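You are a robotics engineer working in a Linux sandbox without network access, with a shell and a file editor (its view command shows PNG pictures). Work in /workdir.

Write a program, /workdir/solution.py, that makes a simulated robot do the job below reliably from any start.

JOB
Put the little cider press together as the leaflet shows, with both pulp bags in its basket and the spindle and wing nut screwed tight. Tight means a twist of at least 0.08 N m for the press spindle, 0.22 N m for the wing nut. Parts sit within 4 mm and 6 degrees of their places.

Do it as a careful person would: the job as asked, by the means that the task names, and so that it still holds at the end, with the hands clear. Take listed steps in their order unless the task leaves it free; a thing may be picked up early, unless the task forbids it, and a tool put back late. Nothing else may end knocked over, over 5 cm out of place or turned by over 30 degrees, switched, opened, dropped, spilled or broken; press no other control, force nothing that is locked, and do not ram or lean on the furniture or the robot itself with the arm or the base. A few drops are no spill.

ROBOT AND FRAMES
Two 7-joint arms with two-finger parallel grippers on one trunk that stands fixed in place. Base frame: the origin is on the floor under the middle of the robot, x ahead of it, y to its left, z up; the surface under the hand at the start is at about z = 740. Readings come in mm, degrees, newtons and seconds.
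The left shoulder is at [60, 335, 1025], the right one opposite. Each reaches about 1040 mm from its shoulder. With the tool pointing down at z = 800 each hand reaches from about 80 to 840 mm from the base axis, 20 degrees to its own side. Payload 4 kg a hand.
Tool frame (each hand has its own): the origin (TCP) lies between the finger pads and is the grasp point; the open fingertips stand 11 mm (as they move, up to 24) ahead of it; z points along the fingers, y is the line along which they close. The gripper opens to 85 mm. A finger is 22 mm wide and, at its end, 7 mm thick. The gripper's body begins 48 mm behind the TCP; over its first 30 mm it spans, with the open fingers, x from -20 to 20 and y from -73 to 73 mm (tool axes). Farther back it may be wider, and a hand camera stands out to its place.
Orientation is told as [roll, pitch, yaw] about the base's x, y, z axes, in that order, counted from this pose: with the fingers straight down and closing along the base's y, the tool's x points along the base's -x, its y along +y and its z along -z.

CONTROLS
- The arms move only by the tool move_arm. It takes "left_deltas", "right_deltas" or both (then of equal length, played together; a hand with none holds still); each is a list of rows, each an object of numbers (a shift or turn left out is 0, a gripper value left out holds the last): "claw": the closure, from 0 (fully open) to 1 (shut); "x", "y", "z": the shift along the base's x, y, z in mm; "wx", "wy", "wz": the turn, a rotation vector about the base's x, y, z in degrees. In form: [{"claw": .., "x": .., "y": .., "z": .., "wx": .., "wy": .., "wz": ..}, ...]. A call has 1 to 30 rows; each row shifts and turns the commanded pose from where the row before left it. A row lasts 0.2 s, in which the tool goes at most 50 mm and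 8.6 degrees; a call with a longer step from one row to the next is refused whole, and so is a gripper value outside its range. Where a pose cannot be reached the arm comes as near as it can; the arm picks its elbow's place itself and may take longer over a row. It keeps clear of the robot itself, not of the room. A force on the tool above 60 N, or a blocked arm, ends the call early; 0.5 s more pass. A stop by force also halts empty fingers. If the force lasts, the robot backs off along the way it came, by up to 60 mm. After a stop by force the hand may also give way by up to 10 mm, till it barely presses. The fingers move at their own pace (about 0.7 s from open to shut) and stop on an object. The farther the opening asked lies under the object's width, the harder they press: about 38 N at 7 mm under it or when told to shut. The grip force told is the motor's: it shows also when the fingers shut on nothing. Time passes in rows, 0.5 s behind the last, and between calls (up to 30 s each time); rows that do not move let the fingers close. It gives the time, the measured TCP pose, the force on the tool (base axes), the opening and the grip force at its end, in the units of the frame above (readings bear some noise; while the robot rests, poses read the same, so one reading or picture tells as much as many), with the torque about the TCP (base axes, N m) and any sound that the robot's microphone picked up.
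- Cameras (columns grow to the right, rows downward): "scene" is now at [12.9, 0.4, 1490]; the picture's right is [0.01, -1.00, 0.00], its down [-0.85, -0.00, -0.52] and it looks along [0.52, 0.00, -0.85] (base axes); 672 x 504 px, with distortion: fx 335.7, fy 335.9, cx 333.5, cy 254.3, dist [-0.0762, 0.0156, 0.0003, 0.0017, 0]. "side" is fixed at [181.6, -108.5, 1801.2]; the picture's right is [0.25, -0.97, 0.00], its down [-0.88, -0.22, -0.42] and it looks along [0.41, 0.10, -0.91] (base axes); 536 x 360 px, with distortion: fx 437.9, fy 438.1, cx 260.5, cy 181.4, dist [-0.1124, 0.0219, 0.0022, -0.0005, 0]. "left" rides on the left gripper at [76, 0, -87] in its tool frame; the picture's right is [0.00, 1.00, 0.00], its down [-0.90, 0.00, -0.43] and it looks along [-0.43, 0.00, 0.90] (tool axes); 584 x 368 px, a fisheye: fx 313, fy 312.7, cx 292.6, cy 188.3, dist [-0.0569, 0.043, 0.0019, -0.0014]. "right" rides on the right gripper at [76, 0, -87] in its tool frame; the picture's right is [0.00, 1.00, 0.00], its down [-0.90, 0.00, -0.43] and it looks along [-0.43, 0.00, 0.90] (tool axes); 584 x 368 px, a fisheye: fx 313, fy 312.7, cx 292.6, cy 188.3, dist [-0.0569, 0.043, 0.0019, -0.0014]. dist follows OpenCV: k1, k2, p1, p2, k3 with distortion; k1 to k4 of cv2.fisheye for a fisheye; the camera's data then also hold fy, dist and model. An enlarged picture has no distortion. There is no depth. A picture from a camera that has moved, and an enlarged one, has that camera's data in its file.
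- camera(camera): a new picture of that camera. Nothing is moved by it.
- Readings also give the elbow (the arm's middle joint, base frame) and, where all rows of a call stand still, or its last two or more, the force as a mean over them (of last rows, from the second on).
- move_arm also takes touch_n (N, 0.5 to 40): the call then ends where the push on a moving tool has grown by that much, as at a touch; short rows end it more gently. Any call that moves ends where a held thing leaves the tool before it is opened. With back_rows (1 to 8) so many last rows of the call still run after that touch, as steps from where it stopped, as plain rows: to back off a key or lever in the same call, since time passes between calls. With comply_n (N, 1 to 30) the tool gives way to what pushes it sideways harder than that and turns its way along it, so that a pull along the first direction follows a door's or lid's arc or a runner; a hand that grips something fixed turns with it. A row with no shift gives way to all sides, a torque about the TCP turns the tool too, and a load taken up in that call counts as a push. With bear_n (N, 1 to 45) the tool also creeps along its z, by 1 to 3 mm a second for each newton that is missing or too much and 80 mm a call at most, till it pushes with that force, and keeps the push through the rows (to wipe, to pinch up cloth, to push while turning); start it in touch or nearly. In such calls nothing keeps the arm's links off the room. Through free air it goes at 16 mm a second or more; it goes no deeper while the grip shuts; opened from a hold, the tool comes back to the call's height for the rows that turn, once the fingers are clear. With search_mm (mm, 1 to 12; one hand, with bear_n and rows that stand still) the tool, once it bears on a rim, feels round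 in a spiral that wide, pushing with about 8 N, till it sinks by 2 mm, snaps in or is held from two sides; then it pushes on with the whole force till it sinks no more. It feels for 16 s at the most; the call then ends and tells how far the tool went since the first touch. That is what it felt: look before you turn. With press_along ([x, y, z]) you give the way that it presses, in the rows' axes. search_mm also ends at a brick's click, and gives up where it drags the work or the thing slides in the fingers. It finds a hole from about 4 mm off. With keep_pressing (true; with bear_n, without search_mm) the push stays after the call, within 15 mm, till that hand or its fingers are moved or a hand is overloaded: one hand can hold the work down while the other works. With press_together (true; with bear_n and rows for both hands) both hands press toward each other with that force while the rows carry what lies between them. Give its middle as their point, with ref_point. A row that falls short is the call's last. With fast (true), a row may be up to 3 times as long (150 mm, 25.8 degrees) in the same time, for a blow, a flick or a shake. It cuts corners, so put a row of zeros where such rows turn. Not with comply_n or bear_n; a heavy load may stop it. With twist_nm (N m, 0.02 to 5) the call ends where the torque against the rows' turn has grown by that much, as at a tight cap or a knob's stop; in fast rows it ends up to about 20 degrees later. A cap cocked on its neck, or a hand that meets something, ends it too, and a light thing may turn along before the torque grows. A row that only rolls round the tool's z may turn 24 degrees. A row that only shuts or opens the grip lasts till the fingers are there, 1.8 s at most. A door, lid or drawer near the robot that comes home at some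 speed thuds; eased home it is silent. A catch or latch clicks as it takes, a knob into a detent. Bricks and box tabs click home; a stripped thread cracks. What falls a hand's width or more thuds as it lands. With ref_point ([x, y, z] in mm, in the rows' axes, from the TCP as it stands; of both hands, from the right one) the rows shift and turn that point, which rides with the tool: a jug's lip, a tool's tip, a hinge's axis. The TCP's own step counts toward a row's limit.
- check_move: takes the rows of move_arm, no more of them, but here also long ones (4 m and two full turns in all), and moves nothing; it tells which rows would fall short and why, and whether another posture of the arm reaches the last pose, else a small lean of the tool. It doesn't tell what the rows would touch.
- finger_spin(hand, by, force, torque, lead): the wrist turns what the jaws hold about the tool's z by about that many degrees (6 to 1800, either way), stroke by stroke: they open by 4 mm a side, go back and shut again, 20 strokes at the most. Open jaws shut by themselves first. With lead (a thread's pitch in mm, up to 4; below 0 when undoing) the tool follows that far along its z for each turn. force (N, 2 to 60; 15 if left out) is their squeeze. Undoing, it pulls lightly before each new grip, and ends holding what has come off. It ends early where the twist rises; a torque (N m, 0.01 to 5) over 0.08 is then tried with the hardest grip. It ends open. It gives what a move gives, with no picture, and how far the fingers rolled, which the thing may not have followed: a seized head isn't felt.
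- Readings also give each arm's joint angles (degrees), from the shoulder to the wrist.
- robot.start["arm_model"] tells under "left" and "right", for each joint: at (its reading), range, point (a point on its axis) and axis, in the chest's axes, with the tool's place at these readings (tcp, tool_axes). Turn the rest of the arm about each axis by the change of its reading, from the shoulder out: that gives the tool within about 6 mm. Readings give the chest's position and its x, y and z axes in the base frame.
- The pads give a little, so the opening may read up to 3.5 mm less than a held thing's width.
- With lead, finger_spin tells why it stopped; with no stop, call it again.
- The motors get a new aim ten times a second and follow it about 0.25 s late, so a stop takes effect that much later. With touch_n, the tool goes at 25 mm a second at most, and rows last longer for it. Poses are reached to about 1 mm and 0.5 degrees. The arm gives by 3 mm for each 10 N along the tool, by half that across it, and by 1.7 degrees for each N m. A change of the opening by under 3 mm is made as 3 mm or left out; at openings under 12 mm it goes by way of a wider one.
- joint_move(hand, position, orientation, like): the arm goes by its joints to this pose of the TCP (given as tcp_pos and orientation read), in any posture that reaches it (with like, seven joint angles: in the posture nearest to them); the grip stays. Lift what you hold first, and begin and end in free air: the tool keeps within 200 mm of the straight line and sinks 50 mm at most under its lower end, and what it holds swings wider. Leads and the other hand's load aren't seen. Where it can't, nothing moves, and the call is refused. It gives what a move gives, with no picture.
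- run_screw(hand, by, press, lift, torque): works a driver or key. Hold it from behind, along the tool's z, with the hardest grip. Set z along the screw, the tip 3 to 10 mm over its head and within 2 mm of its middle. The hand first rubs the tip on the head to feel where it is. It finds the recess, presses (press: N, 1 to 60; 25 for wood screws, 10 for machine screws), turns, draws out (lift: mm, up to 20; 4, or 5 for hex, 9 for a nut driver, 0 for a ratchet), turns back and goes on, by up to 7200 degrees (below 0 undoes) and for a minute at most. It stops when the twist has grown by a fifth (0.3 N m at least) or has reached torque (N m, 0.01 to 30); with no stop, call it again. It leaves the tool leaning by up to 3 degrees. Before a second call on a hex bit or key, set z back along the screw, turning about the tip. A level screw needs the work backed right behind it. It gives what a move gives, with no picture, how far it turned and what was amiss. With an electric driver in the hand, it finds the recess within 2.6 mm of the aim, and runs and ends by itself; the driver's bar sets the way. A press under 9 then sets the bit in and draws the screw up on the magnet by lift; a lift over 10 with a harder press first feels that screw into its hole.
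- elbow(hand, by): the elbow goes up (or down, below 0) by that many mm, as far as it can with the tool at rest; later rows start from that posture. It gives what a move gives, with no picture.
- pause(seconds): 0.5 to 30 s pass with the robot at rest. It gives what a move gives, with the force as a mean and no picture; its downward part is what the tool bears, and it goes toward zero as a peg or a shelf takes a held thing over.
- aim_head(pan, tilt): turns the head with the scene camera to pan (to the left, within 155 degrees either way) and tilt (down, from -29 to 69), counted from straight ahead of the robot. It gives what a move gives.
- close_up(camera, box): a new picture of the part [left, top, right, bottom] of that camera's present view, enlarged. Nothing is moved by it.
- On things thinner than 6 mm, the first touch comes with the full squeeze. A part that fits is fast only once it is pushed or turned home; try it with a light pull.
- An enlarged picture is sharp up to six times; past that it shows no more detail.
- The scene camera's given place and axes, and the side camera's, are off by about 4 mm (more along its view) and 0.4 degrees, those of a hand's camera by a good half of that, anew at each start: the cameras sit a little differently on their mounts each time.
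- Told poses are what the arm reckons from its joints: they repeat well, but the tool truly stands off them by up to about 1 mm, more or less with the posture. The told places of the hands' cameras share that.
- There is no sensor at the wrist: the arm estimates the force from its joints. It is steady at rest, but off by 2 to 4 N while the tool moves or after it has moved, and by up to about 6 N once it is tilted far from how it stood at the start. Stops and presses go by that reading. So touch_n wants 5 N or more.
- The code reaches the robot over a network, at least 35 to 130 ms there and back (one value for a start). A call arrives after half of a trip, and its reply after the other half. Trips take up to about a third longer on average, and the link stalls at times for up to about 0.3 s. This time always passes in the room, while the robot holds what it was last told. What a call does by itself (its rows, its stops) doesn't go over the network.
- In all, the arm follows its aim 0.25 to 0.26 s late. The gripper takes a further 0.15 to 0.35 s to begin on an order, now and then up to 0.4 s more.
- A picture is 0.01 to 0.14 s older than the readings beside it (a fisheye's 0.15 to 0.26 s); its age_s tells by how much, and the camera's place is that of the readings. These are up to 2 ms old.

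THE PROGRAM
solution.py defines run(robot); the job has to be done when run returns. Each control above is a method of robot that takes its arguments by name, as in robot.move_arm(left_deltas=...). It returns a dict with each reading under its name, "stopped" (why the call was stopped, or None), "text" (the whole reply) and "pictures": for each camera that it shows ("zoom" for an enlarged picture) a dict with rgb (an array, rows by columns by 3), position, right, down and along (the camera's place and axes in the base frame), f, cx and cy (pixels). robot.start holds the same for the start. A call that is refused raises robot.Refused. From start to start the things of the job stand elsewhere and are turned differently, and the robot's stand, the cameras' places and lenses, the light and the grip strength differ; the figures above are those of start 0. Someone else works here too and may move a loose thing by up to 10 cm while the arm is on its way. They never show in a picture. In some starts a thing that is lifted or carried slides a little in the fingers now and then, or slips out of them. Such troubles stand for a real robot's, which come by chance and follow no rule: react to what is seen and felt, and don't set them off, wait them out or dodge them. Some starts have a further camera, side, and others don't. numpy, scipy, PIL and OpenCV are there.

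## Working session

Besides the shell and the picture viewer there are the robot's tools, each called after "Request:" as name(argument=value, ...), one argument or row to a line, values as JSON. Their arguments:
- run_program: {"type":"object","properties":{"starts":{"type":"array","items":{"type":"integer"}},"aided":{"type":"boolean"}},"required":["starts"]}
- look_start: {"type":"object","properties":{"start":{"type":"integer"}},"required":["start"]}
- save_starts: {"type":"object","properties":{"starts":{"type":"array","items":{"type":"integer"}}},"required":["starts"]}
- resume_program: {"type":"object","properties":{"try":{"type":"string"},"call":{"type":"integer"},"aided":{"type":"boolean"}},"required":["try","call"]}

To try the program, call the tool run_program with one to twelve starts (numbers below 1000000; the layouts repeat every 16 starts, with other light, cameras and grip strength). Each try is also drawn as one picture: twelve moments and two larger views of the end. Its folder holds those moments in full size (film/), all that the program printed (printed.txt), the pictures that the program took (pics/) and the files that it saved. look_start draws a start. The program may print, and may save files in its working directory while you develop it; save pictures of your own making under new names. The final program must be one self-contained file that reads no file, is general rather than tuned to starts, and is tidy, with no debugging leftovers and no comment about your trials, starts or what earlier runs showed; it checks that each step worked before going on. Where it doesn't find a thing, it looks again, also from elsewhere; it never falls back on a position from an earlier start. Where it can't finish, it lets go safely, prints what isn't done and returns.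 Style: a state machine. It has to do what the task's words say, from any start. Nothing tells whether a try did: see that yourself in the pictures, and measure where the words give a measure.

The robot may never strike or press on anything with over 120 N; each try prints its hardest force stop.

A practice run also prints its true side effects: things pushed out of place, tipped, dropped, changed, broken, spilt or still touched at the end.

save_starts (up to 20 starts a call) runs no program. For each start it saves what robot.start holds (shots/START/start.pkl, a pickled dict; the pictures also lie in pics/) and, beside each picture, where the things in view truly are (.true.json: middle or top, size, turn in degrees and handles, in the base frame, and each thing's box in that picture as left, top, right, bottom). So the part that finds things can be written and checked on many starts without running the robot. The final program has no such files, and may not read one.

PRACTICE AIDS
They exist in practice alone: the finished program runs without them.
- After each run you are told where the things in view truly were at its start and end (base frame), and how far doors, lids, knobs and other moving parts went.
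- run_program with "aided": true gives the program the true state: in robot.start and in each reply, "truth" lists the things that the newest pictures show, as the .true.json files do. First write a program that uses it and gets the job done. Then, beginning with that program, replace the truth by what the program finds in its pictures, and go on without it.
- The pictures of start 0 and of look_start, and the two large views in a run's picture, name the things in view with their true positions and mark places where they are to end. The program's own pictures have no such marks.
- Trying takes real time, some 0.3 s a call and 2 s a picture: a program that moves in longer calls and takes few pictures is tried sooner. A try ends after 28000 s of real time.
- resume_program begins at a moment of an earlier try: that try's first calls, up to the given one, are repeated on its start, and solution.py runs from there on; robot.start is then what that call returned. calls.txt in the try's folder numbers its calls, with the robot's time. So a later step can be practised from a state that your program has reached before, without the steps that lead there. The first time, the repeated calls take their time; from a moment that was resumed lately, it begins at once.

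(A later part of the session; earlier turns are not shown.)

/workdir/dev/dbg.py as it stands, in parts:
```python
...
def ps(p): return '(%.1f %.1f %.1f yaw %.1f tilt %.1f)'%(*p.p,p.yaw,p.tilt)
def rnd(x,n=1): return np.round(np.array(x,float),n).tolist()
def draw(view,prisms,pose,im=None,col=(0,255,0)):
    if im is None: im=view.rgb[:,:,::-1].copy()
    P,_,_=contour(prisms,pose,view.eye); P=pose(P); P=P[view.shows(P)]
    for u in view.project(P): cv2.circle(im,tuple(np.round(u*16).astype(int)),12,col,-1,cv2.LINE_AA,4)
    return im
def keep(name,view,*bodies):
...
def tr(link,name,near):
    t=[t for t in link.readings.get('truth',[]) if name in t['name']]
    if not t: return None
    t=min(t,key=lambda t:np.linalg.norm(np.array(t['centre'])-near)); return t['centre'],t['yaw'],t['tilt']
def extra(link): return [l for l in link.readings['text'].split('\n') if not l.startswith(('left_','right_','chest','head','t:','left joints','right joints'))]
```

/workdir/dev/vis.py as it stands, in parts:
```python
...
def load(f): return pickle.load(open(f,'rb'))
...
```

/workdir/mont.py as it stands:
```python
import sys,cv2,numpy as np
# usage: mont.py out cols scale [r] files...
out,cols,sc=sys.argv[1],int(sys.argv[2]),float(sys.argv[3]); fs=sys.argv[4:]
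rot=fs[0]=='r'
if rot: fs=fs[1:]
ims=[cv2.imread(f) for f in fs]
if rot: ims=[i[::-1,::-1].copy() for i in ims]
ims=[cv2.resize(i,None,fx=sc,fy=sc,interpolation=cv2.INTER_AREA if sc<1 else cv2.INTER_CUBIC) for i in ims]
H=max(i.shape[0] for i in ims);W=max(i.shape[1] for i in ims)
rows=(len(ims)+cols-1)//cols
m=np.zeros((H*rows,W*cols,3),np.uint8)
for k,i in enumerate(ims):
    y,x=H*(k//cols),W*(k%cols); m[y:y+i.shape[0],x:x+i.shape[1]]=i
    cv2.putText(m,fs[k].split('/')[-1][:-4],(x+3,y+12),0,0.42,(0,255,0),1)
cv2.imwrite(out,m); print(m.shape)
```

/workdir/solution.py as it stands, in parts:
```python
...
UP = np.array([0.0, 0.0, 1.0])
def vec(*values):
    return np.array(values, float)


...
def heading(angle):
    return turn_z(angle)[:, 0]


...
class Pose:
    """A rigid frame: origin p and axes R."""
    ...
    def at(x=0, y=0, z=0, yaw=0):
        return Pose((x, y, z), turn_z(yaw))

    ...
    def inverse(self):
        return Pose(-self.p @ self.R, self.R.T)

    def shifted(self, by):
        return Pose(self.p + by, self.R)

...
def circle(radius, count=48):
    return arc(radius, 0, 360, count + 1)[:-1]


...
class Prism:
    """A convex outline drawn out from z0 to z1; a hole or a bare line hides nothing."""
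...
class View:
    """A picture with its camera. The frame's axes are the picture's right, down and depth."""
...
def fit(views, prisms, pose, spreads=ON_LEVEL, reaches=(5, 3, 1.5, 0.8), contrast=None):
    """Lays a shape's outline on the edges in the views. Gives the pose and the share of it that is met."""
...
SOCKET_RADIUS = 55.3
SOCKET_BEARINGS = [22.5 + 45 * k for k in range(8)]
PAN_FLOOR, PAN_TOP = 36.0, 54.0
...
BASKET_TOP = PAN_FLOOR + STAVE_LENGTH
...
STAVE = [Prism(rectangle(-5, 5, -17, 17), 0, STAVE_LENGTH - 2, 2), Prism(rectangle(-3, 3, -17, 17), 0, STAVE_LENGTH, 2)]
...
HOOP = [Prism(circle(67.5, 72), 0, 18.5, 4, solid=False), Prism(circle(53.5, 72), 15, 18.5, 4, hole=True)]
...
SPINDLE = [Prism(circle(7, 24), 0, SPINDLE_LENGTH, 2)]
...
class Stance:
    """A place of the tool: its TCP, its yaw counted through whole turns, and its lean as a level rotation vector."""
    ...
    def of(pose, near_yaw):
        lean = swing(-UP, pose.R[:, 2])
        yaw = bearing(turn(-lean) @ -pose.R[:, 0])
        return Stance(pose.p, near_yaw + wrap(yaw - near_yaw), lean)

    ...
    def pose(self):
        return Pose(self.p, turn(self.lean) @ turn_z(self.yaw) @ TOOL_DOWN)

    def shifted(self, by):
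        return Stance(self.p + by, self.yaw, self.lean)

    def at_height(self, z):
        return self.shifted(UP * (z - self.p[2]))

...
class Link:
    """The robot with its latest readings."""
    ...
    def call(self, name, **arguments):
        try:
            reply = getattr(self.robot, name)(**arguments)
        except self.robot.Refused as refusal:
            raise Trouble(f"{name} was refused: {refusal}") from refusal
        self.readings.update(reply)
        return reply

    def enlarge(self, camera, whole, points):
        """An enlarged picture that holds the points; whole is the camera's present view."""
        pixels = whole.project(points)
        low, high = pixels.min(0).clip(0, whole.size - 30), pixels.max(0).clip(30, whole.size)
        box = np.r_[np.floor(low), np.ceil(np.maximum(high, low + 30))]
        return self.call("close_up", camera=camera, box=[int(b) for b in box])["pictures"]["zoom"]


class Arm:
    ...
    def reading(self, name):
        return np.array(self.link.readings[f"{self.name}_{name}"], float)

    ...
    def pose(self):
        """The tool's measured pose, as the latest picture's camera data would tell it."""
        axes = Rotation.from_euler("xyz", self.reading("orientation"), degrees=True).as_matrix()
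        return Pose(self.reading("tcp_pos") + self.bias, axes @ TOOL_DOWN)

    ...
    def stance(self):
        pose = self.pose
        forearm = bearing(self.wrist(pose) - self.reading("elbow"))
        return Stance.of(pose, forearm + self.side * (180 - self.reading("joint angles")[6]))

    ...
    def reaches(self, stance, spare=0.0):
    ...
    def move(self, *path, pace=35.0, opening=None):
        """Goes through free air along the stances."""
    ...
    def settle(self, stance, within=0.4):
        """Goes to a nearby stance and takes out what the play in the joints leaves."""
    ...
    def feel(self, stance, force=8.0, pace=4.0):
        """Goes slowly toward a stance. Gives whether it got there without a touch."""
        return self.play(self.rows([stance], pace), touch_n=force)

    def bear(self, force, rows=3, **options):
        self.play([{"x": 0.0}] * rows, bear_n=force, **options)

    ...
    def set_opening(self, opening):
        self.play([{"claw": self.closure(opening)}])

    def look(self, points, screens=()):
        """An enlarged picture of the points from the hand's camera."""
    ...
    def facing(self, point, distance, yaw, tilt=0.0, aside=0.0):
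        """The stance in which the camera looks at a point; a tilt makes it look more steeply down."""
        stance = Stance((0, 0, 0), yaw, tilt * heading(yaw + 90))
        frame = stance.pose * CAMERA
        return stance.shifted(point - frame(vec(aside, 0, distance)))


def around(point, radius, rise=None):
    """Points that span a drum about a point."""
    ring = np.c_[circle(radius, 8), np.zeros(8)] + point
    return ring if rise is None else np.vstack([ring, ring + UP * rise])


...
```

View /workdir/runs/008_start8/ring.png

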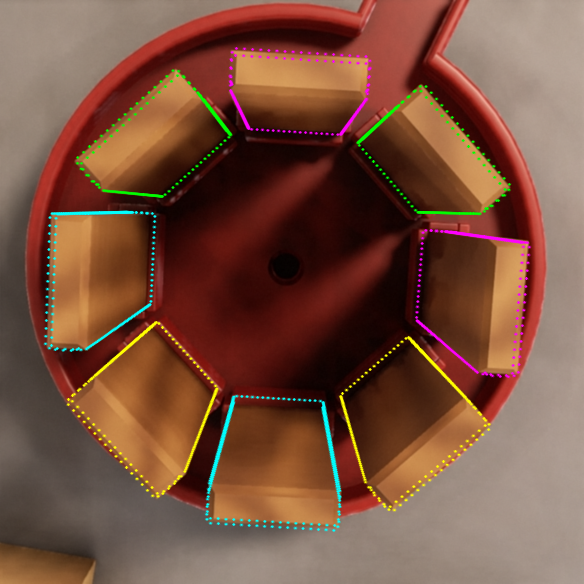

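View /workdir/start0/pics/000_scene.png

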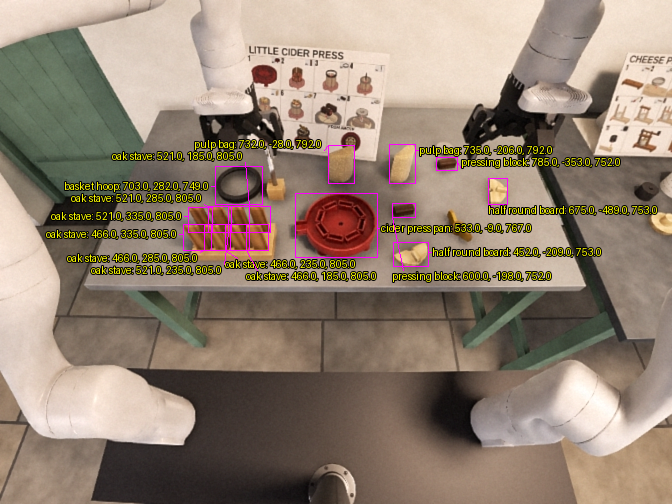

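```bash
cd /workdir && python mont.py /tmp/m.png 4 0.6 r runs/008_start8/over{0,1,2,3,4,5,6,7}.png; tail -5 runs/008_start8/calls.txt | cut -c1-300; cat shots/8/pics/000_scene.true.json | head -c 1500; nproc; free -g
```

```text
(700, 1400, 3)
216 304.5 s move_arm
217 306.1 s move_arm
218 307.2 s move_arm
219 309.4 s move_arm
220 309.5 s close_up
{"time_s": 0.0, "things": [{"name": "cider press pan", "centre": [585.0, 92.0, 767.0], "size": [188.0, 212.0, 54.0], "yaw": -16.0, "tilt": 0, "foot_top_z": [740.0, 794.0], "box": [284, 219, 359, 279]}, {"name": "oak stave", "centre": [465.0, 435.0, 805.0], "size": [34.0, 10.0, 118.0], "yaw": -90.0, "tilt": 0, "foot_top_z": [746.0, 864.0], "box": [174, 251, 200, 275]}, {"name": "oak stave", "centre": [465.0, 385.0, 805.0], "size": [34.0, 10.0, 118.0], "yaw": -90.0, "tilt": 0, "foot_top_z": [746.0, 864.0], "box": [193, 253, 218, 277]}, {"name": "oak stave", "centre": [465.0, 335.0, 805.0], "size": [34.0, 10.0, 118.0], "yaw": -90.0, "tilt": 0, "foot_top_z": [746.0, 864.0], "box": [212, 253, 235, 279]}, {"name": "oak stave", "centre": [465.0, 285.0, 805.0], "size": [34.0, 10.0, 118.0], "yaw": -90.0, "tilt": 0, "foot_top_z": [746.0, 864.0], "box": [231, 255, 253, 281]}, {"name": "oak stave", "centre": [520.0, 435.0, 805.0], "size": [34.0, 10.0, 118.0], "yaw": -90.0, "tilt": 0, "foot_top_z": [746.0, 864.0], "box": [183, 234, 205, 257]}, {"name": "oak stave", "centre": [520.0, 385.0, 805.0], "size": [34.0, 10.0, 118.0], "yaw": -90.0, "tilt": 0, "foot_top_z": [746.0, 864.0], "box": [201, 236, 221, 261]}, {"name": "oak stave", "centre": [520.0, 335.0, 805.0], "size": [34.0, 10.0, 118.0], "yaw": -90.0, "tilt": 0, "foot_top_z": [746.0, 864.0], "box": [219, 237, 239, 262]}, {"name": "oak stave", "centre": [520.0, 285.0, 805.0], "size": [34.0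, 10.0, 118.0], "yaw": -90.0, "tilt": 0, "foot_2
               total        used        free      shared  buff/cache   available
Mem:               3           0           3           0           0           3
Swap:              0           0           0
```

View /tmp/m.png

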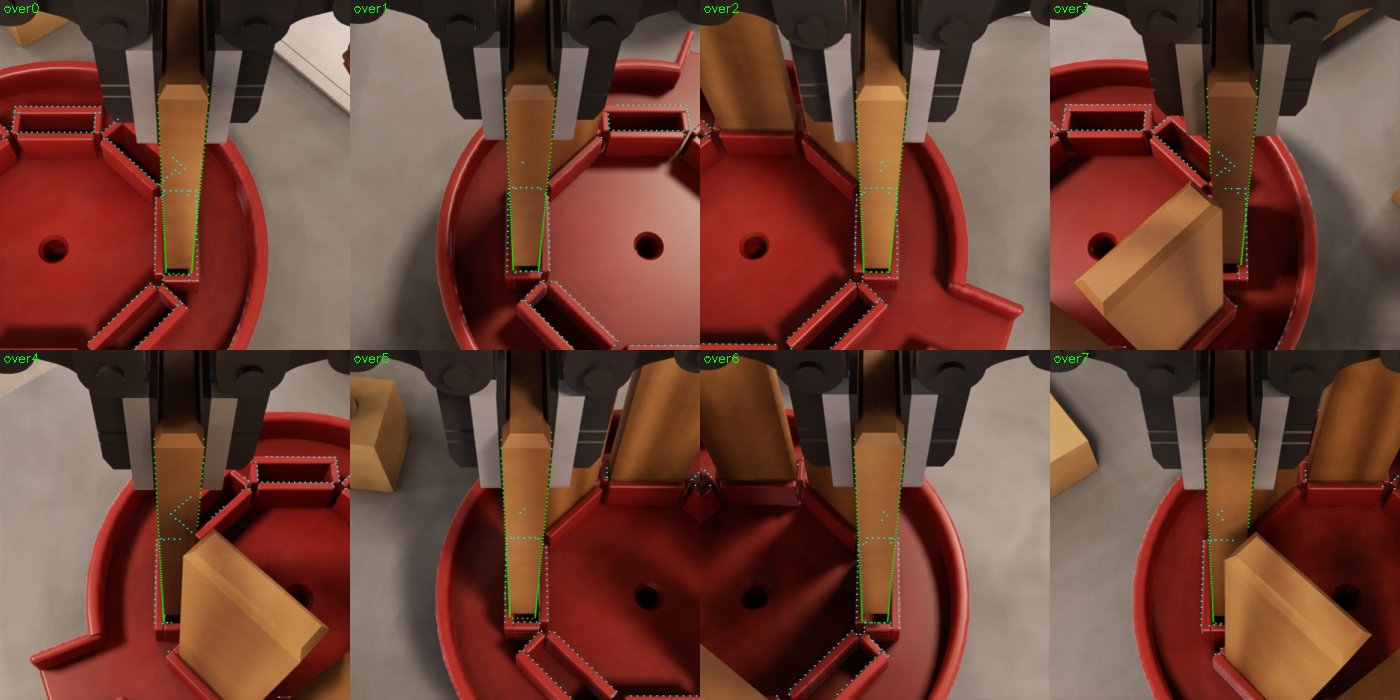

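```bash
cd /workdir && cat > dev/res.py <<'EOF'
class Ld:
    def __init__(s,w): s.width=w; s.kind=s; s.name='x'
def begin(robot):
    st=dict(robot.start); st.update(robot.pause(seconds=0.5)); pics={}
    for c in ('left','right'): pics.update(robot.camera(camera=c)['pictures'])
    st['pictures']=pics
    class RB:
        start=st; Refused=robot.Refused
        def __getattr__(s,n): return getattr(robot,n)
    link=Link(RB()); L=Arm(link,'left'); R=Arm(link,'right'); L.mount=vec(2.13,.5,-5.3,0,-.15,-.31); R.mount=vec(.55,.91,6.8,-.24,.08,.4)
    return link,L,R
def say(A,tag): print(tag,'t',A.link.readings['t'],rnd(A.pose.p),'yaw',round(A.stance.yaw,1),rnd(A.stance.lean),'F',rnd(A.reading('wrist_force')),'T',rnd(A.reading('wrist_torque'),2),'open',A.opening,A.reading('finger_force'),A.link.readings['stopped'],[e for e in extra(A.link) if e and not e.startswith('truth')][:4])
EOF
cat > dev/e6.py <<'EOF'
def run(robot):
    link,L,R=begin(robot)
    pan=Pose.at(589.1,104.3,740,-15.6); staves=[(STAVE,pan*Pose.at(*(SOCKET_RADIUS*heading(a)[:2]),PAN_FLOOR,a)) for a in SOCKET_BEARINGS]
    hoop=Pose.at(712,432,740)
    yaw=-15.6+90
    rad=heading(yaw+90)
    g=Stance(hoop.p+rad*60+UP*(18.5-11+23.6),yaw)
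    L.move(L.stance.at_height(1020),g.at_height(1020),g.at_height(850),opening=30)
    v=L.look(around(hoop.p,75,20)); hoop,q=fit([v],HOOP,hoop,(10,10,0,0,0,0)); keep('hoop0',v,(HOOP,hoop)); print('hoop',ps(hoop),q)
    g=Stance(hoop.p+rad*60+UP*(18.5-11+23.6),yaw)
    L.move(g.at_height(800)); L.feel(g); say(L,'down'); L.set_opening(0); say(L,'shut'); hold=L.pose.inverse()*hoop
    L.feel(g.shifted(UP*15),20); say(L,'lift'); 
    v=L.look(around((L.pose*hold).p,75,20)); h,q=fit([v],HOOP,v.tool*hold,(3,3,3,3,3,0)); keep('hoop1',v,(HOOP,h)); print('held',ps(h),q,ps(v.tool*hold))
    hold=v.tool.inverse()*h
    seat=Pose(pan(vec(0,0,BASKET_TOP-15)),hoop.R)
    s=Stance.of(seat*hold.inverse(),yaw)
    L.move(L.goal.at_height(1010),s.at_height(1010),s.shifted(UP*25)); say(L,'above')
    v=L.look(around((L.pose*hold).p,75,20)); h,q=fit([v],HOOP,v.tool*hold,(3,3,3,3,3,0)); keep('hoop2',v,(HOOP,h),*staves); print('held',ps(h),q,ps(v.tool*hold),tr(link,'hoop',h.p))
    hold=v.tool.inverse()*h;s=Stance.of(seat*hold.inverse(),yaw)
    L.settle(s.shifted(UP*20)); L.feel(s,6,3); say(L,'touch'); print(ps(L.pose*hold))
    v=L.look(around((L.pose*hold).p,75,20)); keep('hoop3',v,(HOOP,v.tool*hold)); print(tr(link,'hoop',h.p))
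    L.set_opening(26); say(L,'open'); L.feel(L.stance.shifted(UP*20),15); L.move(L.goal.at_height(1000))
    v=L.look(around(seat.p,75,20)); h,q=fit([v],HOOP,seat,(3,3,3,3,3,0)); keep('hoop4',v,(HOOP,h)); print('seated',ps(h),q,tr(link,'hoop',h.p))
    # spindle
    sp=Pose.at(666.6,265.7,746)
    g=Stance(sp.p+UP*(180-12),150)
    L.move(g.at_height(1000)); L.move(g.at_height(965))
    v=L.look(around(sp.p,30,185)); f,q=fit([v],SPINDLE,sp,(3,3,3,1,1,0)); keep('sp0',v,(SPINDLE,f)); print('spindle',ps(f),q)
    g=Stance(f(vec(0,0,180-12)),150); L.settle(g.at_height(960)); L.feel(g); L.set_opening(0); say(L,'shut'); hold=L.pose.inverse()*f
    L.feel(g.shifted(UP*45),15); say(L,'lift'); L.move(L.goal.at_height(1000)); say(L,'up')
    v=L.look(around((L.pose*hold).p,20,185)); keep('sp1',v,(SPINDLE,v.tool*hold))
    R.move(Stance([450,-100,1020],-150)); 
    s=Stance.of(Pose(pan(vec(0,0,BASKET_TOP+20)),f.R)*hold.inverse(),150)
    L.move(L.goal.at_height(s.p[2]),s); say(L,'over pan')
    robot.aim_head(pan=10,tilt=45); p=robot.camera(camera='scene')['pictures']['scene']; w=View(p)
    z=View(link.enlarge('scene',w,around((L.pose*hold).p,20,60))); keep('sp_side',z,(SPINDLE,L.pose*hold))
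    v=L.look(around((L.pose*hold).p,20,40)); keep('sp2',v,(SPINDLE,v.tool*hold))
    L.move(L.goal.shifted(-UP*(BASKET_TOP+20-PAN_FLOOR-15)),pace=15)
    v=L.look(around((L.pose*hold).p,30,40)); keep('sp3',v,(SPINDLE,v.tool*hold))
    v=L.look(around((L.pose*hold).p,30,180)); keep('sp4',v,(SPINDLE,v.tool*hold))
EOF
cat src/[a-d]_*.py dev/dbg.py dev/res.py dev/e6.py > solution.py
```

```text
(no output)
```

Request:
resume_program(
  try="008_start8",
  call=219,
  aided=true,
)

```text
start 8: the program ran to its end; ended at 361 s after 41 calls; force stops 0; side effects: cp spindle is still touched; picture: runs/009_start8/film.png
truly, at the start (base frame, mm): cider press pan middle [585.0, 92.0, 767.0], turned -16.0 degrees; oak stave middle [465.0, 435.0, 805.0], turned -90.0 degrees; oak stave middle [465.0, 385.0, 805.0], turned -90.0 degrees; oak stave middle [465.0, 335.0, 805.0], turned -90.0 degrees; oak stave middle [465.0, 285.0, 805.0], turned -90.0 degrees; oak stave middle [520.0, 435.0, 805.0], turned -90.0 degrees; oak stave middle [520.0, 385.0, 805.0], turned -90.0 degrees; oak stave middle [520.0, 335.0, 805.0], turned -90.0 degrees; oak stave middle [520.0, 285.0, 805.0], turned -90.0 degrees; basket hoop middle [712.0, 432.0, 749.0], turned -67.0 degrees; pulp bag middle [547.0, -92.0, 792.0], turned 107.0 degrees; half round board middle [609.0, -274.0, 753.0], turned -80.0 degrees; pressing block middle [564.0, -185.0, 752.0], turned -55.0 degrees; pulp bag middle [463.0, -268.0, 792.0], turned -55.0 degrees; half round board middle [471.0, -170.0, 753.0], turned -90.0 degrees; pressing block middle [450.0, -392.0, 752.0], turned -169.0 degrees
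truly, at the end (base frame, mm): cider press pan middle [585.0, 92.0, 767.0], turned -16.0 degrees; oak stave middle [545.0, 138.0, 835.0], turned -128.0 degrees; oak stave middle [534.0, 97.0, 835.0], turned 97.0 degrees; oak stave middle [582.0, 158.0, 835.0], turned -173.0 degrees; oak stave middle [554.0, 61.0, 835.0], turned -38.0 degrees; oak stave middle [622.0, 147.0, 835.0], turned -38.0 degrees; oak stave middle [595.0, 49.0, 835.0], turned -173.0 degrees; oak stave middle [643.0, 110.0, 835.0], turned 97.0 degrees; oak stave middle [631.0, 70.0, 835.0], turned -128.0 degrees; basket hoop middle [588.0, 104.0, 888.0], turned -64.0 degrees; pulp bag middle [547.0, -92.0, 792.0], turned 107.0 degrees; half round board middle [609.0, -274.0, 753.0], turned -80.0 degrees; pressing block middle [564.0, -185.0, 752.0], turned -55.0 degrees; pulp bag middle [463.0, -268.0, 792.0], turned -55.0 degrees; half round board middle [471.0, -170.0, 753.0], turned -90.0 degrees; pressing block middle [450.0, -392.0, 752.0], turned -169.0 degrees
hoop (712.6 432.5 740.0 yaw 0.0 tilt 0.0) 0.9757713186620159
down t 318.1 [654.7, 448.3, 771.1] yaw 74.3 [-0.1, -0.1, 0.0] F [0.9, 0.4, 3.1] T [-0.1, 0.15, 0.16] open 30.0 0.1 None []
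shut t 319.4 [654.4, 448.2, 771.0] yaw 74.2 [-0.1, 0.3, 0.0] F [1.3, 0.2, 2.1] T [-0.06, 0.43, 0.15] open 13.2 44.4 None []
lift t 320.8 [654.9, 448.8, 786.8] yaw 74.3 [-0.0, 0.2, 0.0] F [0.8, 0.1, -4.5] T [0.03, 0.28, 0.17] open 13.2 44.7 None []
held (713.6 435.5 756.1 yaw 0.0 tilt 0.7) 1.0 (713.0 433.0 756.0 yaw 0.0 tilt 0.1)
above t 325.9 [529.8, 117.1, 935.1] yaw 74.2 [-0.6, 0.8, 0.0] F [0.1, 0.1, -0.3] T [0.11, 0.34, 0.08] open 13.2 45.2 None []
held (588.7 103.6 904.5 yaw -0.1 tilt 0.5) 0.989247311827957 (588.8 103.6 904.3 yaw -0.1 tilt 0.2) ([588.0, 103.0, 913.0], -64.0, 1)
touch t 330.0 [531.0, 117.9, 918.4] yaw 74.2 [-0.0, 0.6, 0.0] F [0.7, 2.5, 0.1] T [-0.18, 0.3, 0.17] open 13.2 44.6 stopped in row 7 (left hand): the force on the tool changed by as much as was asked; the commanded pose now lies on the row's line, as far along as the tool got ["stopped in row 7 (left hand): the force on the tool changed by as much as was asked; the commanded pose now lies on the row's line, as far along as the tool got"]
(589.6 104.6 887.4 yaw -0.0 tilt 0.1)
([589.0, 104.0, 896.0], -64.0, 0)
open t 331.2 [531.0, 117.4, 918.2] yaw 74.2 [-0.0, 0.6, 0.0] F [0.3, 0.8, 0.9] T [-0.01, 0.01, 0.14] open 25.9 0.0 None []
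seated (589.1 104.7 878.2 yaw -0.0 tilt 0.5) 1.0 ([588.0, 104.0, 888.0], -64.0, 0)
spindle (668.1 265.9 750.0 yaw -0.0 tilt 0.2) 0.8568383953884432
shut t 346.0 [667.6, 265.9, 918.7] yaw 149.9 [-0.1, 0.2, 0.0] F [-0.6, 0.2, 1.9] T [0.04, -0.24, 0.08] open 13.9 45.1 None []
lift t 349.0 [667.8, 266.2, 964.0] yaw 149.9 [-0.1, 0.2, 0.0] F [0.8, 1.0, -2.6] T [-0.11, 0.1, 0.04] open 13.9 45.0 None []
up t 350.2 [667.6, 265.9, 1001.0] yaw 149.9 [-0.2, 0.3, 0.0] F [0.3, 1.1, -1.7] T [-0.16, 0.1, 0.04] open 13.9 44.9 None []
over pan t 356.4 [588.5, 104.1, 1084.4] yaw 149.9 [-0.2, 0.3, 0.0] F [0.1, 0.2, -2.0] T [-0.08, 0.01, -0.01] open 13.9 45.2 None []
```

```bash
cd /workdir && python mont.py /tmp/m.png 4 0.65 r runs/009_start8/{hoop1,hoop2,hoop3,hoop4,sp0,sp1,sp3,sp4}.png; python mont.py /tmp/m2.png 2 1 runs/009_start8/{sp_side,sp2}.png
```

```text
(760, 1520, 3)
(584, 1344, 3)
```

View /tmp/m.png

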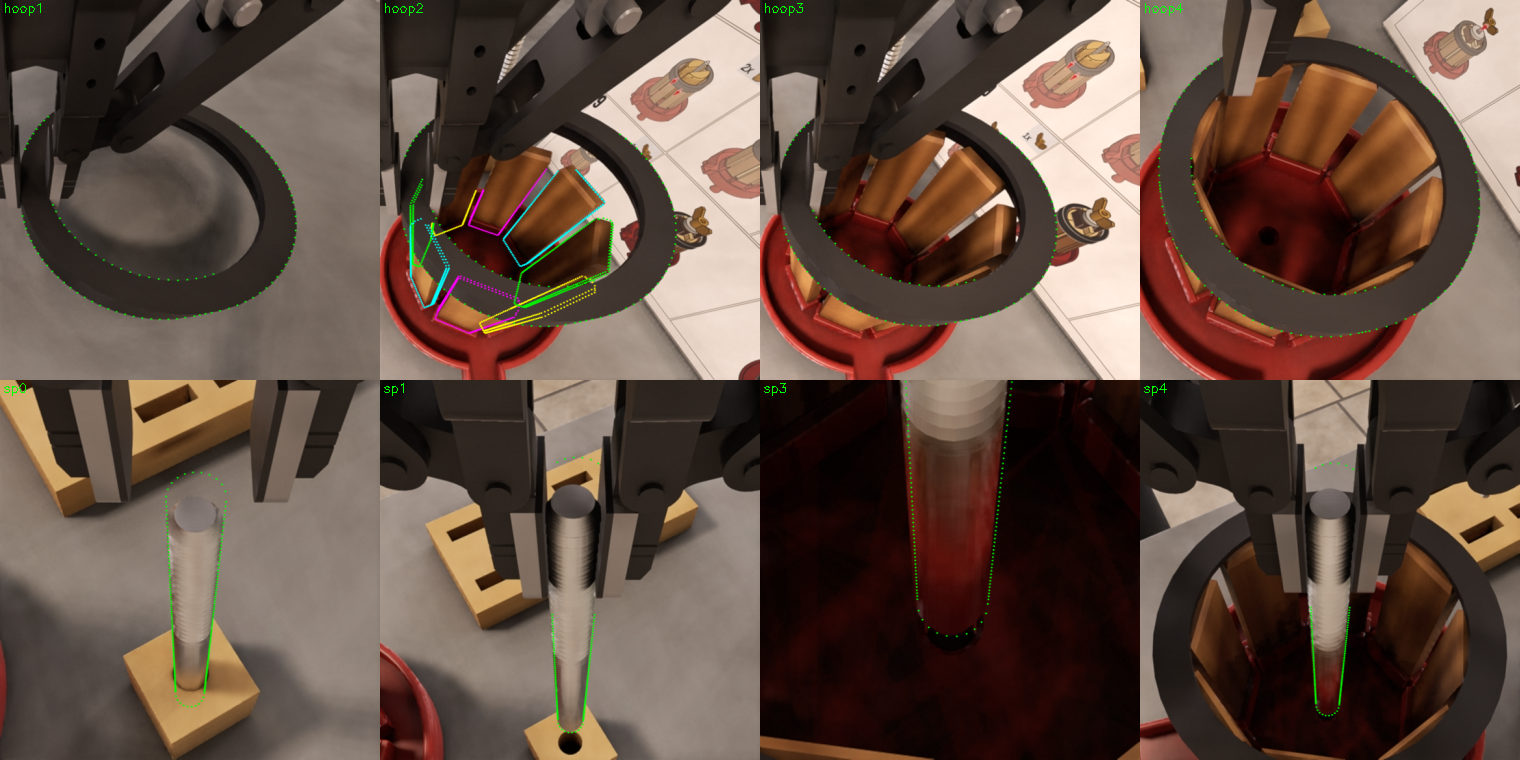

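View /tmp/m2.png

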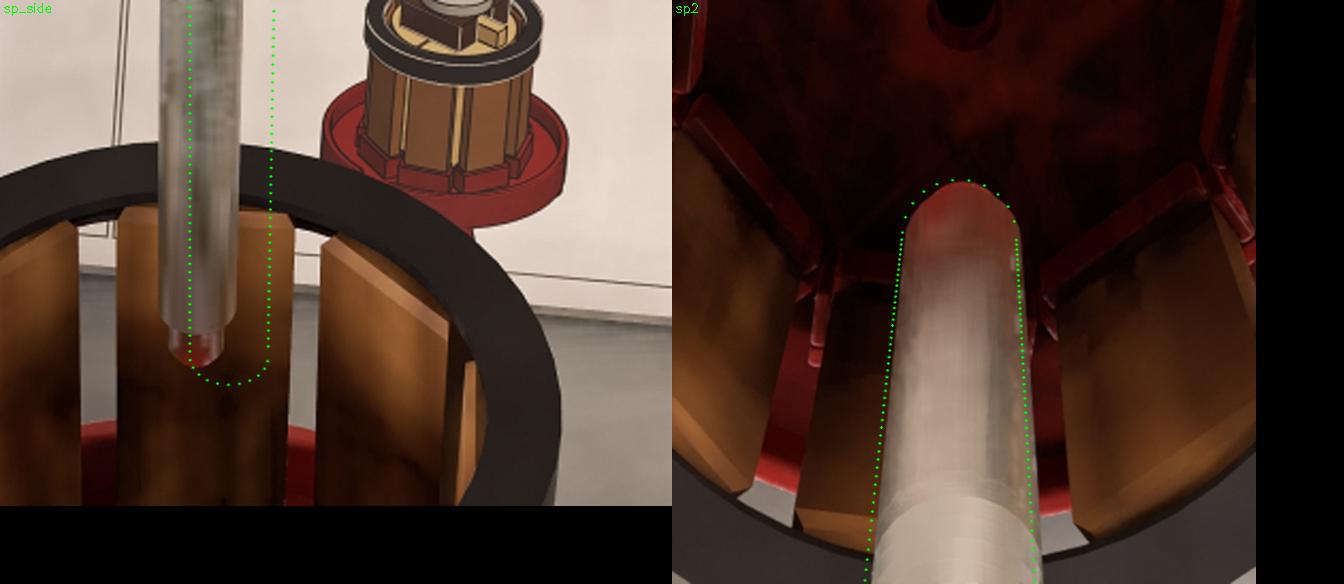

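```bash
cd /workdir && tail -4 runs/009_start8/calls.txt; cat > dev/e7.py <<'EOF'
def run(robot):
    link,L,R=begin(robot)
    pan=Pose.at(589.1,104.3,740,-15.6)
    say(L,'begin')
    s=Stance([589.1,104.3,L.pose.p[2]],150); L.settle(s)
    L.feel(s.shifted(-UP*35),6,3); say(L,'touch')
    v=L.look(around(pan(vec(0,0,36)),30,190)); keep('a',v)
    L.bear(10,search_mm=3); say(L,'search')
    for k in range(4):
        r=link.call('finger_spin',hand='left',by=720,lead=1.5,torque=0.15,force=20); say(L,'spin'); print(r['text'][:600]); print([k for k in r.keys()])
        if r['stopped'] : break
    v=L.look(around(pan(vec(0,0,36)),30,190)); keep('b',v)
EOF
cat src/[a-d]_*.py dev/dbg.py dev/res.py dev/e7.py > solution.py
```

```text
257 357.8 s close_up
258 360.4 s move_arm
259 360.5 s close_up
260 360.6 s close_up
```

Request:
resume_program(
  try="009_start8",
  call=258,
  aided=true,
)

```text
start 8: the program ran to its end; ended at 570 s after 14 calls; force stops 0; side effects: none; picture: runs/010_start8/film.png
truly, at the start (base frame, mm): cider press pan middle [585.0, 92.0, 767.0], turned -16.0 degrees; oak stave middle [465.0, 435.0, 805.0], turned -90.0 degrees; oak stave middle [465.0, 385.0, 805.0], turned -90.0 degrees; oak stave middle [465.0, 335.0, 805.0], turned -90.0 degrees; oak stave middle [465.0, 285.0, 805.0], turned -90.0 degrees; oak stave middle [520.0, 435.0, 805.0], turned -90.0 degrees; oak stave middle [520.0, 385.0, 805.0], turned -90.0 degrees; oak stave middle [520.0, 335.0, 805.0], turned -90.0 degrees; oak stave middle [520.0, 285.0, 805.0], turned -90.0 degrees; basket hoop middle [712.0, 432.0, 749.0], turned -67.0 degrees; pulp bag middle [547.0, -92.0, 792.0], turned 107.0 degrees; half round board middle [609.0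, -274.0, 753.0], turned -80.0 degrees; pressing block middle [564.0, -185.0, 752.0], turned -55.0 degrees; pulp bag middle [463.0, -268.0, 792.0], turned -55.0 degrees; half round board middle [471.0, -170.0, 753.0], turned -90.0 degrees; pressing block middle [450.0, -392.0, 752.0], turned -169.0 degrees
truly, at the end (base frame, mm): cider press pan middle [585.0, 92.0, 767.0], turned -16.0 degrees; oak stave middle [545.0, 138.0, 835.0], turned -128.0 degrees; oak stave middle [534.0, 97.0, 835.0], turned 97.0 degrees; oak stave middle [582.0, 158.0, 835.0], turned -173.0 degrees; oak stave middle [554.0, 61.0, 835.0], turned -38.0 degrees; oak stave middle [622.0, 147.0, 835.0], turned -38.0 degrees; oak stave middle [595.0, 49.0, 835.0], turned -173.0 degrees; oak stave middle [643.0, 110.0, 835.0], turned 97.0 degrees; oak stave middle [631.0, 70.0, 835.0], turned -128.0 degrees; basket hoop middle [588.0, 104.0, 887.0], turned -64.0 degrees; pulp bag middle [547.0, -92.0, 792.0], turned 107.0 degrees; half round board middle [609.0, -274.0, 753.0], turned -80.0 degrees; pressing block middle [564.0, -185.0, 752.0], turned -55.0 degrees; pulp bag middle [463.0, -268.0, 792.0], turned -55.0 degrees; half round board middle [471.0, -170.0, 753.0], turned -90.0 degrees; pressing block middle [450.0, -392.0, 752.0], turned -169.0 degrees
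 0.5] T [0.13, 0.24, 0.16] open 21.6 0.0 None ['fingers rolled: 720.0', 'strokes: 6']
t: 558.6
left_tcp_pos: [588.4, 104.1, 942.6]
left_orientation: [-0.7, 0.3, 148.1]
left_wrist_force: [1.3, 0.0, 0.5]
left_mean force: [0.91, 0.04, 0.56]
left_wrist_torque: [0.13, 0.24, 0.16]
left_opening: 21.6
left_finger_force: 0.0
left_joint angles: [21.0, 40.5, -4.6, 66.9, 3.8, 72.3, 6.3]
left_elbow: [317.1, 237.0, 1345.1]
right_tcp_pos: [450.3, -99.7, 1019.7]
right_orientation: [-0.1, 0.1, -150.0]
right_wrist_force: [-1.6, 1.7, 2.0]
right_mean force: [-1.57, 1.57, 1.97]
right_wrist_torque: [-0.34, -0.4, -0.15]
right_opening: 85.2
right_finger_force: 0.1
right_joint angles: [24.9, 21.4, -7.9
['stopped', 'text', 't', 'left_tcp_pos', 'left_orientation', 'left_wrist_force', 'left_mean force', 'left_wrist_torque', 'left_opening', 'left_finger_force', 'left_joint angles', 'left_elbow', 'right_tcp_pos', 'right_orientation', 'right_wrist_force', 'right_mean force', 'right_wrist_torque', 'right_opening', 'right_finger_force', 'right_joint angles', 'right_elbow', 'chest position', 'chest axes', 'head pan, tilt', 'fingers rolled', 'strokes', 'truth', 'pictures']
spin t 570.0 [589.2, 104.3, 942.9] yaw 137.6 [-0.1, -0.3, 0.0] F [0.4, 0.5, 0.7] T [-0.07, -0.03, 0.09] open 21.6 0.1 the twist at the wrist rose to the torque asked for ['fingers rolled: 2.0', 'strokes: 2', 'stopped: the twist at the wrist rose to the torque asked for']
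t: 570.0
left_tcp_pos: [588.3, 104.0, 942.8]
left_orientation: [-0.1, 0.3, 137.6]
left_wrist_force: [0.4, 0.5, 0.7]
left_mean force: [0.47, 0.64, 0.69]
left_wrist_torque: [-0.07, -0.03, 0.09]
left_opening: 21.6
left_finger_force: 0.1
left_joint angles: [19.3, 40.8, -7.4, 66.6, 5.0, 72.6, 16.0]
left_elbow: [319.9, 244.0, 1343.8]
right_tcp_pos: [450.3, -99.7, 1019.7]
right_orientation: [-0.1, 0.1, -150.0]
right_wrist_force: [-1.7, 1.6, 2.0]
right_mean force: [-1.66, 1.59, 1.98]
right_wrist_torque: [-0.32, -0.41, -0.14]
right_opening: 85.2
right_finger_force: 0.1
right_joint angles: [24.9, 21.4, 
['stopped', 'text', 't', 'left_tcp_pos', 'left_orientation', 'left_wrist_force', 'left_mean force', 'left_wrist_torque', 'left_opening', 'left_finger_force', 'left_joint angles', 'left_elbow', 'right_tcp_pos', 'right_orientation', 'right_wrist_force', 'right_mean force', 'right_wrist_torque', 'right_opening', 'right_finger_force', 'right_joint angles', 'right_elbow', 'chest position', 'chest axes', 'head pan, tilt', 'fingers rolled', 'strokes', 'truth', 'pictures']
```

```bash
cd /workdir && grep -E "^(begin|touch|search|spin)" runs/010_start8/printed.txt | cut -c1-700; python mont.py /tmp/m.png 2 0.8 r runs/010_start8/{a,b}.png; cat runs/010_start8/calls.txt | tail -12
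```

```text
begin t 361.5 [587.6, 103.9, 959.7] yaw 149.9 [-0.1, 0.3, 0.0] F [1.4, 0.7, -0.7] T [-0.04, 0.21, 0.08] open 13.9 45.0 None []
touch t 366.3 [587.7, 104.5, 947.7] yaw 149.8 [0.0, 0.4, -0.0] F [-0.9, 0.5, -1.0] T [0.14, 0.27, 0.15] open 13.9 44.2 stopped in row 6 (left hand): the force on the tool changed by as much as was asked; the commanded pose now lies on the row's line, as far along as the tool got ["stopped in row 6 (left hand): the force on the tool changed by as much as was asked; the commanded pose now lies on the row's line, as far along as the tool got"]
search t 383.6 [587.8, 105.0, 947.5] yaw 148.0 [-0.5, -1.0, 0.0] F [13.6, -4.0, 4.3] T [-0.08, 0.07, 0.15] open 13.9 45.5 None ['the left tool went since the first touch: [-0.9, 0.3, -0.3]']
spin t 433.5 [590.0, 103.6, 946.4] yaw -31.4 [-0.1, -0.3, 0.0] F [0.9, -0.3, -1.8] T [0.14, 0.08, -0.02] open 21.6 0.0 None ['fingers rolled: 720.0', 'strokes: 5']
spin t 500.9 [589.4, 104.1, 944.8] yaw 148.7 [0.1, -0.3, 0.0] F [0.8, -0.1, -0.2] T [0.01, 0.14, 0.03] open 21.6 0.1 None ['fingers rolled: 720.0', 'strokes: 6']
spin t 558.6 [589.3, 104.4, 942.7] yaw 148.1 [0.4, -0.6, 0.0] F [1.3, 0.0, 0.5] T [0.13, 0.24, 0.16] open 21.6 0.0 None ['fingers rolled: 720.0', 'strokes: 6']
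spin t 570.0 [589.2, 104.3, 942.9] yaw 137.6 [-0.1, -0.3, 0.0] F [0.4, 0.5, 0.7] T [-0.07, -0.03, 0.09] open 21.6 0.1 the twist at the wrist rose to the torque asked for ['fingers rolled: 2.0', 'strokes: 2', 'stopped: the twist at the wrist rose to the torque asked for']
(467, 934, 3)
261 361.6 s camera
262 362.6 s move_arm
263 363.6 s move_arm
264 364.6 s move_arm
265 366.3 s move_arm
266 366.4 s close_up
267 383.6 s move_arm
268 433.5 s finger_spin
269 500.9 s finger_spin
270 558.6 s finger_spin
271 570.0 s finger_spin
272 570.1 s close_up
```

View /tmp/m.png

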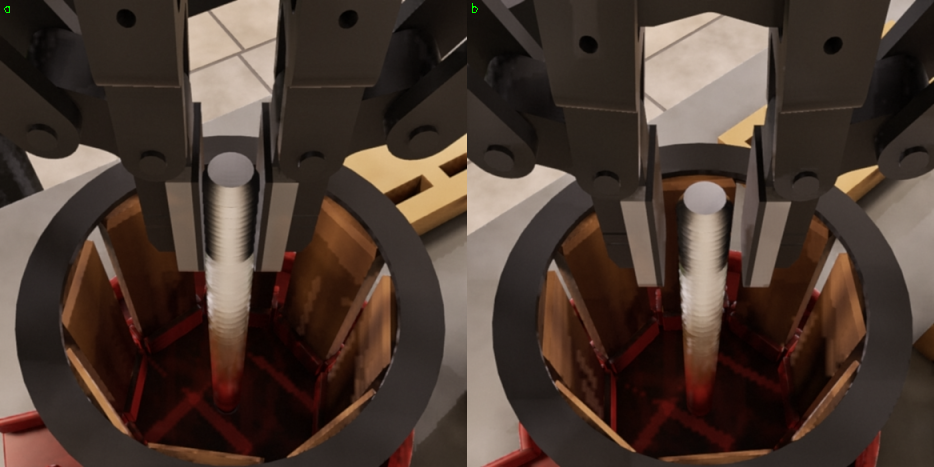

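```bash
cd /workdir && cat >> dev/vis.py <<'EOF'
def loadvw(f):
    d,bodies=pickle.load(open(f,'rb'))
    def dec(x):
        if isinstance(x,tuple) and len(x)==3 and isinstance(x[0],str) and x[0]=='P': return Pose(x[1],x[2])
        if isinstance(x,tuple) and len(x)==2 and isinstance(x[0],str) and x[0]=='Q':
            q=Prism.__new__(Prism); q.__dict__.update(x[1]); return q
        if isinstance(x,list): return [dec(y) for y in x]
        return x
    v=View.__new__(View); v.__dict__.update({k:dec(x) for k,x in d.items()})
    return v,dec(bodies)
def rnd(x,n=1): return np.round(np.array(x,float),n).tolist()
EOF
cat > /tmp/t.py <<'EOF'
exec(open('/workdir/dev/vis.py').read())
TOP=[Prism(circle(5,24),-2,0,1.5,foot=False)]
ims=[]
for n,z in (('a',956),('b',945)):
    v,_=loadvw('/workdir/runs/010_start8/%s.vw'%n)
    p,q=fit([v],TOP,Pose([v.tool.p[0],v.tool.p[1],z]),(.1,.1,5,0,0,0),reaches=(3,2,1,.5)); print(ps(p),q,v.tool.p); ims.append(draw(v,TOP,p))
cv2.imwrite('/tmp/m.png',np.hstack(ims)[::-1,::-1][100:400])
EOF
python /tmp/t.py
cat > dev/e8.py <<'EOF'
def run(robot):
    link,L,R=begin(robot)
    pan=Pose.at(589.1,104.3,740,-15.6)
    L.move(L.stance.at_height(1030)); R.move(Stance([320,-450,1060],-60))
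    bag=Pose.at(547,-92,740,107-90)
    for i,(yaw,tilt,d) in enumerate([(17+90,20,230),(17+90,-25,230),(17+0,-25,230),(17+180,-25,230),(17+270,-15,230)]):
        s=L.facing(bag(vec(0,0,70)),d,yaw,tilt)
        if not L.reaches(s): print('no reach',i); continue
        L.move(L.goal.at_height(1030),s.at_height(1030),s,opening=85); v=L.look(around(bag.p,55,110)); keep('bag%d'%i,v)
    L.move(L.goal.at_height(1030))
EOF
cat src/[a-d]_*.py dev/dbg.py dev/res.py dev/e8.py > solution.py
```

```text
(588.6 104.8 958.1 yaw 0.0 tilt 0.0) 0.0 [588.59049327 104.75760926 947.81688376]
(589.1 104.0 945.4 yaw 0.0 tilt 0.0) 1.0 [589.22652795 104.09302814 942.75897473]
```

View /tmp/m.png

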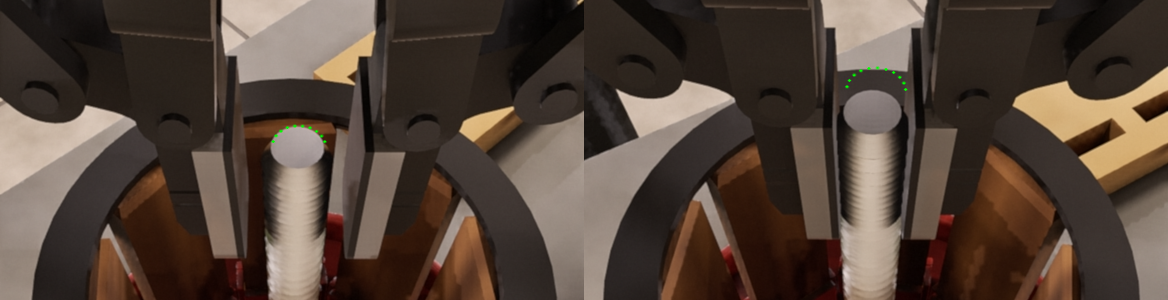

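Request:
resume_program(
  try="010_start8",
  call=271,
  aided=true,
)

```text
start 8: the program ran to its end; ended at 596 s after 13 calls; force stops 0; side effects: none; picture: runs/011_start8/film.png
truly, at the start (base frame, mm): cider press pan middle [585.0, 92.0, 767.0], turned -16.0 degrees; oak stave middle [465.0, 435.0, 805.0], turned -90.0 degrees; oak stave middle [465.0, 385.0, 805.0], turned -90.0 degrees; oak stave middle [465.0, 335.0, 805.0], turned -90.0 degrees; oak stave middle [465.0, 285.0, 805.0], turned -90.0 degrees; oak stave middle [520.0, 435.0, 805.0], turned -90.0 degrees; oak stave middle [520.0, 385.0, 805.0], turned -90.0 degrees; oak stave middle [520.0, 335.0, 805.0], turned -90.0 degrees; oak stave middle [520.0, 285.0, 805.0], turned -90.0 degrees; basket hoop middle [712.0, 432.0, 749.0], turned -67.0 degrees; pulp bag middle [547.0, -92.0, 792.0], turned 107.0 degrees; half round board middle [609.0, -274.0, 753.0], turned -80.0 degrees; pressing block middle [564.0, -185.0, 752.0], turned -55.0 degrees; pulp bag middle [463.0, -268.0, 792.0], turned -55.0 degrees; half round board middle [471.0, -170.0, 753.0], turned -90.0 degrees; pressing block middle [450.0, -392.0, 752.0], turned -169.0 degrees
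truly, at the end (base frame, mm): cider press pan middle [585.0, 92.0, 767.0], turned -16.0 degrees; oak stave middle [545.0, 138.0, 835.0], turned -128.0 degrees; oak stave middle [534.0, 97.0, 835.0], turned 97.0 degrees; oak stave middle [582.0, 158.0, 835.0], turned -173.0 degrees; oak stave middle [554.0, 61.0, 835.0], turned -38.0 degrees; oak stave middle [622.0, 147.0, 835.0], turned -38.0 degrees; oak stave middle [595.0, 49.0, 835.0], turned -173.0 degrees; oak stave middle [643.0, 110.0, 835.0], turned 97.0 degrees; oak stave middle [631.0, 70.0, 835.0], turned -128.0 degrees; basket hoop middle [588.0, 104.0, 887.0], turned -64.0 degrees; pulp bag middle [547.0, -92.0, 792.0], turned 107.0 degrees; half round board middle [609.0, -274.0, 753.0], turned -80.0 degrees; pressing block middle [564.0, -185.0, 752.0], turned -55.0 degrees; pulp bag middle [463.0, -268.0, 792.0], turned -55.0 degrees; half round board middle [471.0, -170.0, 753.0], turned -90.0 degrees; pressing block middle [450.0, -392.0, 752.0], turned -169.0 degrees
no reach 1
no reach 3
```

```bash
cd /workdir && python mont.py /tmp/m.png 3 0.8 r runs/011_start8/bag{0,2,4}.png; ls runs/004_start8 runs/002_start8/ runs/002_start8/pics runs/003_start8; tail -3 runs/011_start8/calls.txt
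```

```text
(467, 1401, 3)
runs/002_start8/:
calls.txt
film
film.png
leaf.pkl
leaf.png
leaf0.pkl
leaf0.png
leaf1.pkl
leaf1.png
leaf2.pkl
leaf2.png
leaf3.pkl
leaf3.png
pics
printed.txt
solution.py

runs/002_start8/pics:
000_left.json
000_left.png
000_right.json
000_right.png
000_scene.json
000_scene.png
000_side.json
000_side.png
001_zoom.json
001_zoom.png
002_zoom.json
002_zoom.png
003_zoom.json
003_zoom.png
004_zoom.json
004_zoom.png
005_zoom.json
005_zoom.png

runs/003_start8:
pics

runs/004_start8:
bag0.pkl
bag0.png
bag1.pkl
bag1.png
block0.pkl
block0.png
block1.pkl
block1.png
board0.pkl
board0.png
board1.pkl
board1.png
calls.txt
film
film.png
hoop0.pkl
hoop0.png
hoop1.pkl
hoop1.png
leafR.pkl
leafR.png
leafR0.pkl
leafR0.png
leafR1.pkl
leafR1.png
leafR2.pkl
leafR2.png
leafR3.pkl
leafR3.png
nut0.pkl
nut0.png
nut1.pkl
nut1.png
pan0.pkl
pan0.png
pan1.pkl
pan1.png
pan2.pkl
pan2.png
panz0.pkl
panz0.png
panz1.pkl
panz1.png
panz2.pkl
panz2.png
panzz0.pkl
panzz0.png
panzz1.pkl
panzz1.png
panzz2.pkl
panzz2.png
pics
printed.txt
rack0.pkl
rack0.png
rack1.pkl
rack1.png
solution.py
spindle0.pkl
spindle0.png
spindle1.pkl
spindle1.png
washer0.pkl
washer0.png
washer1.pkl
washer1.png
282 594.4 s move_arm
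283 594.5 s close_up
284 596.1 s move_arm
```

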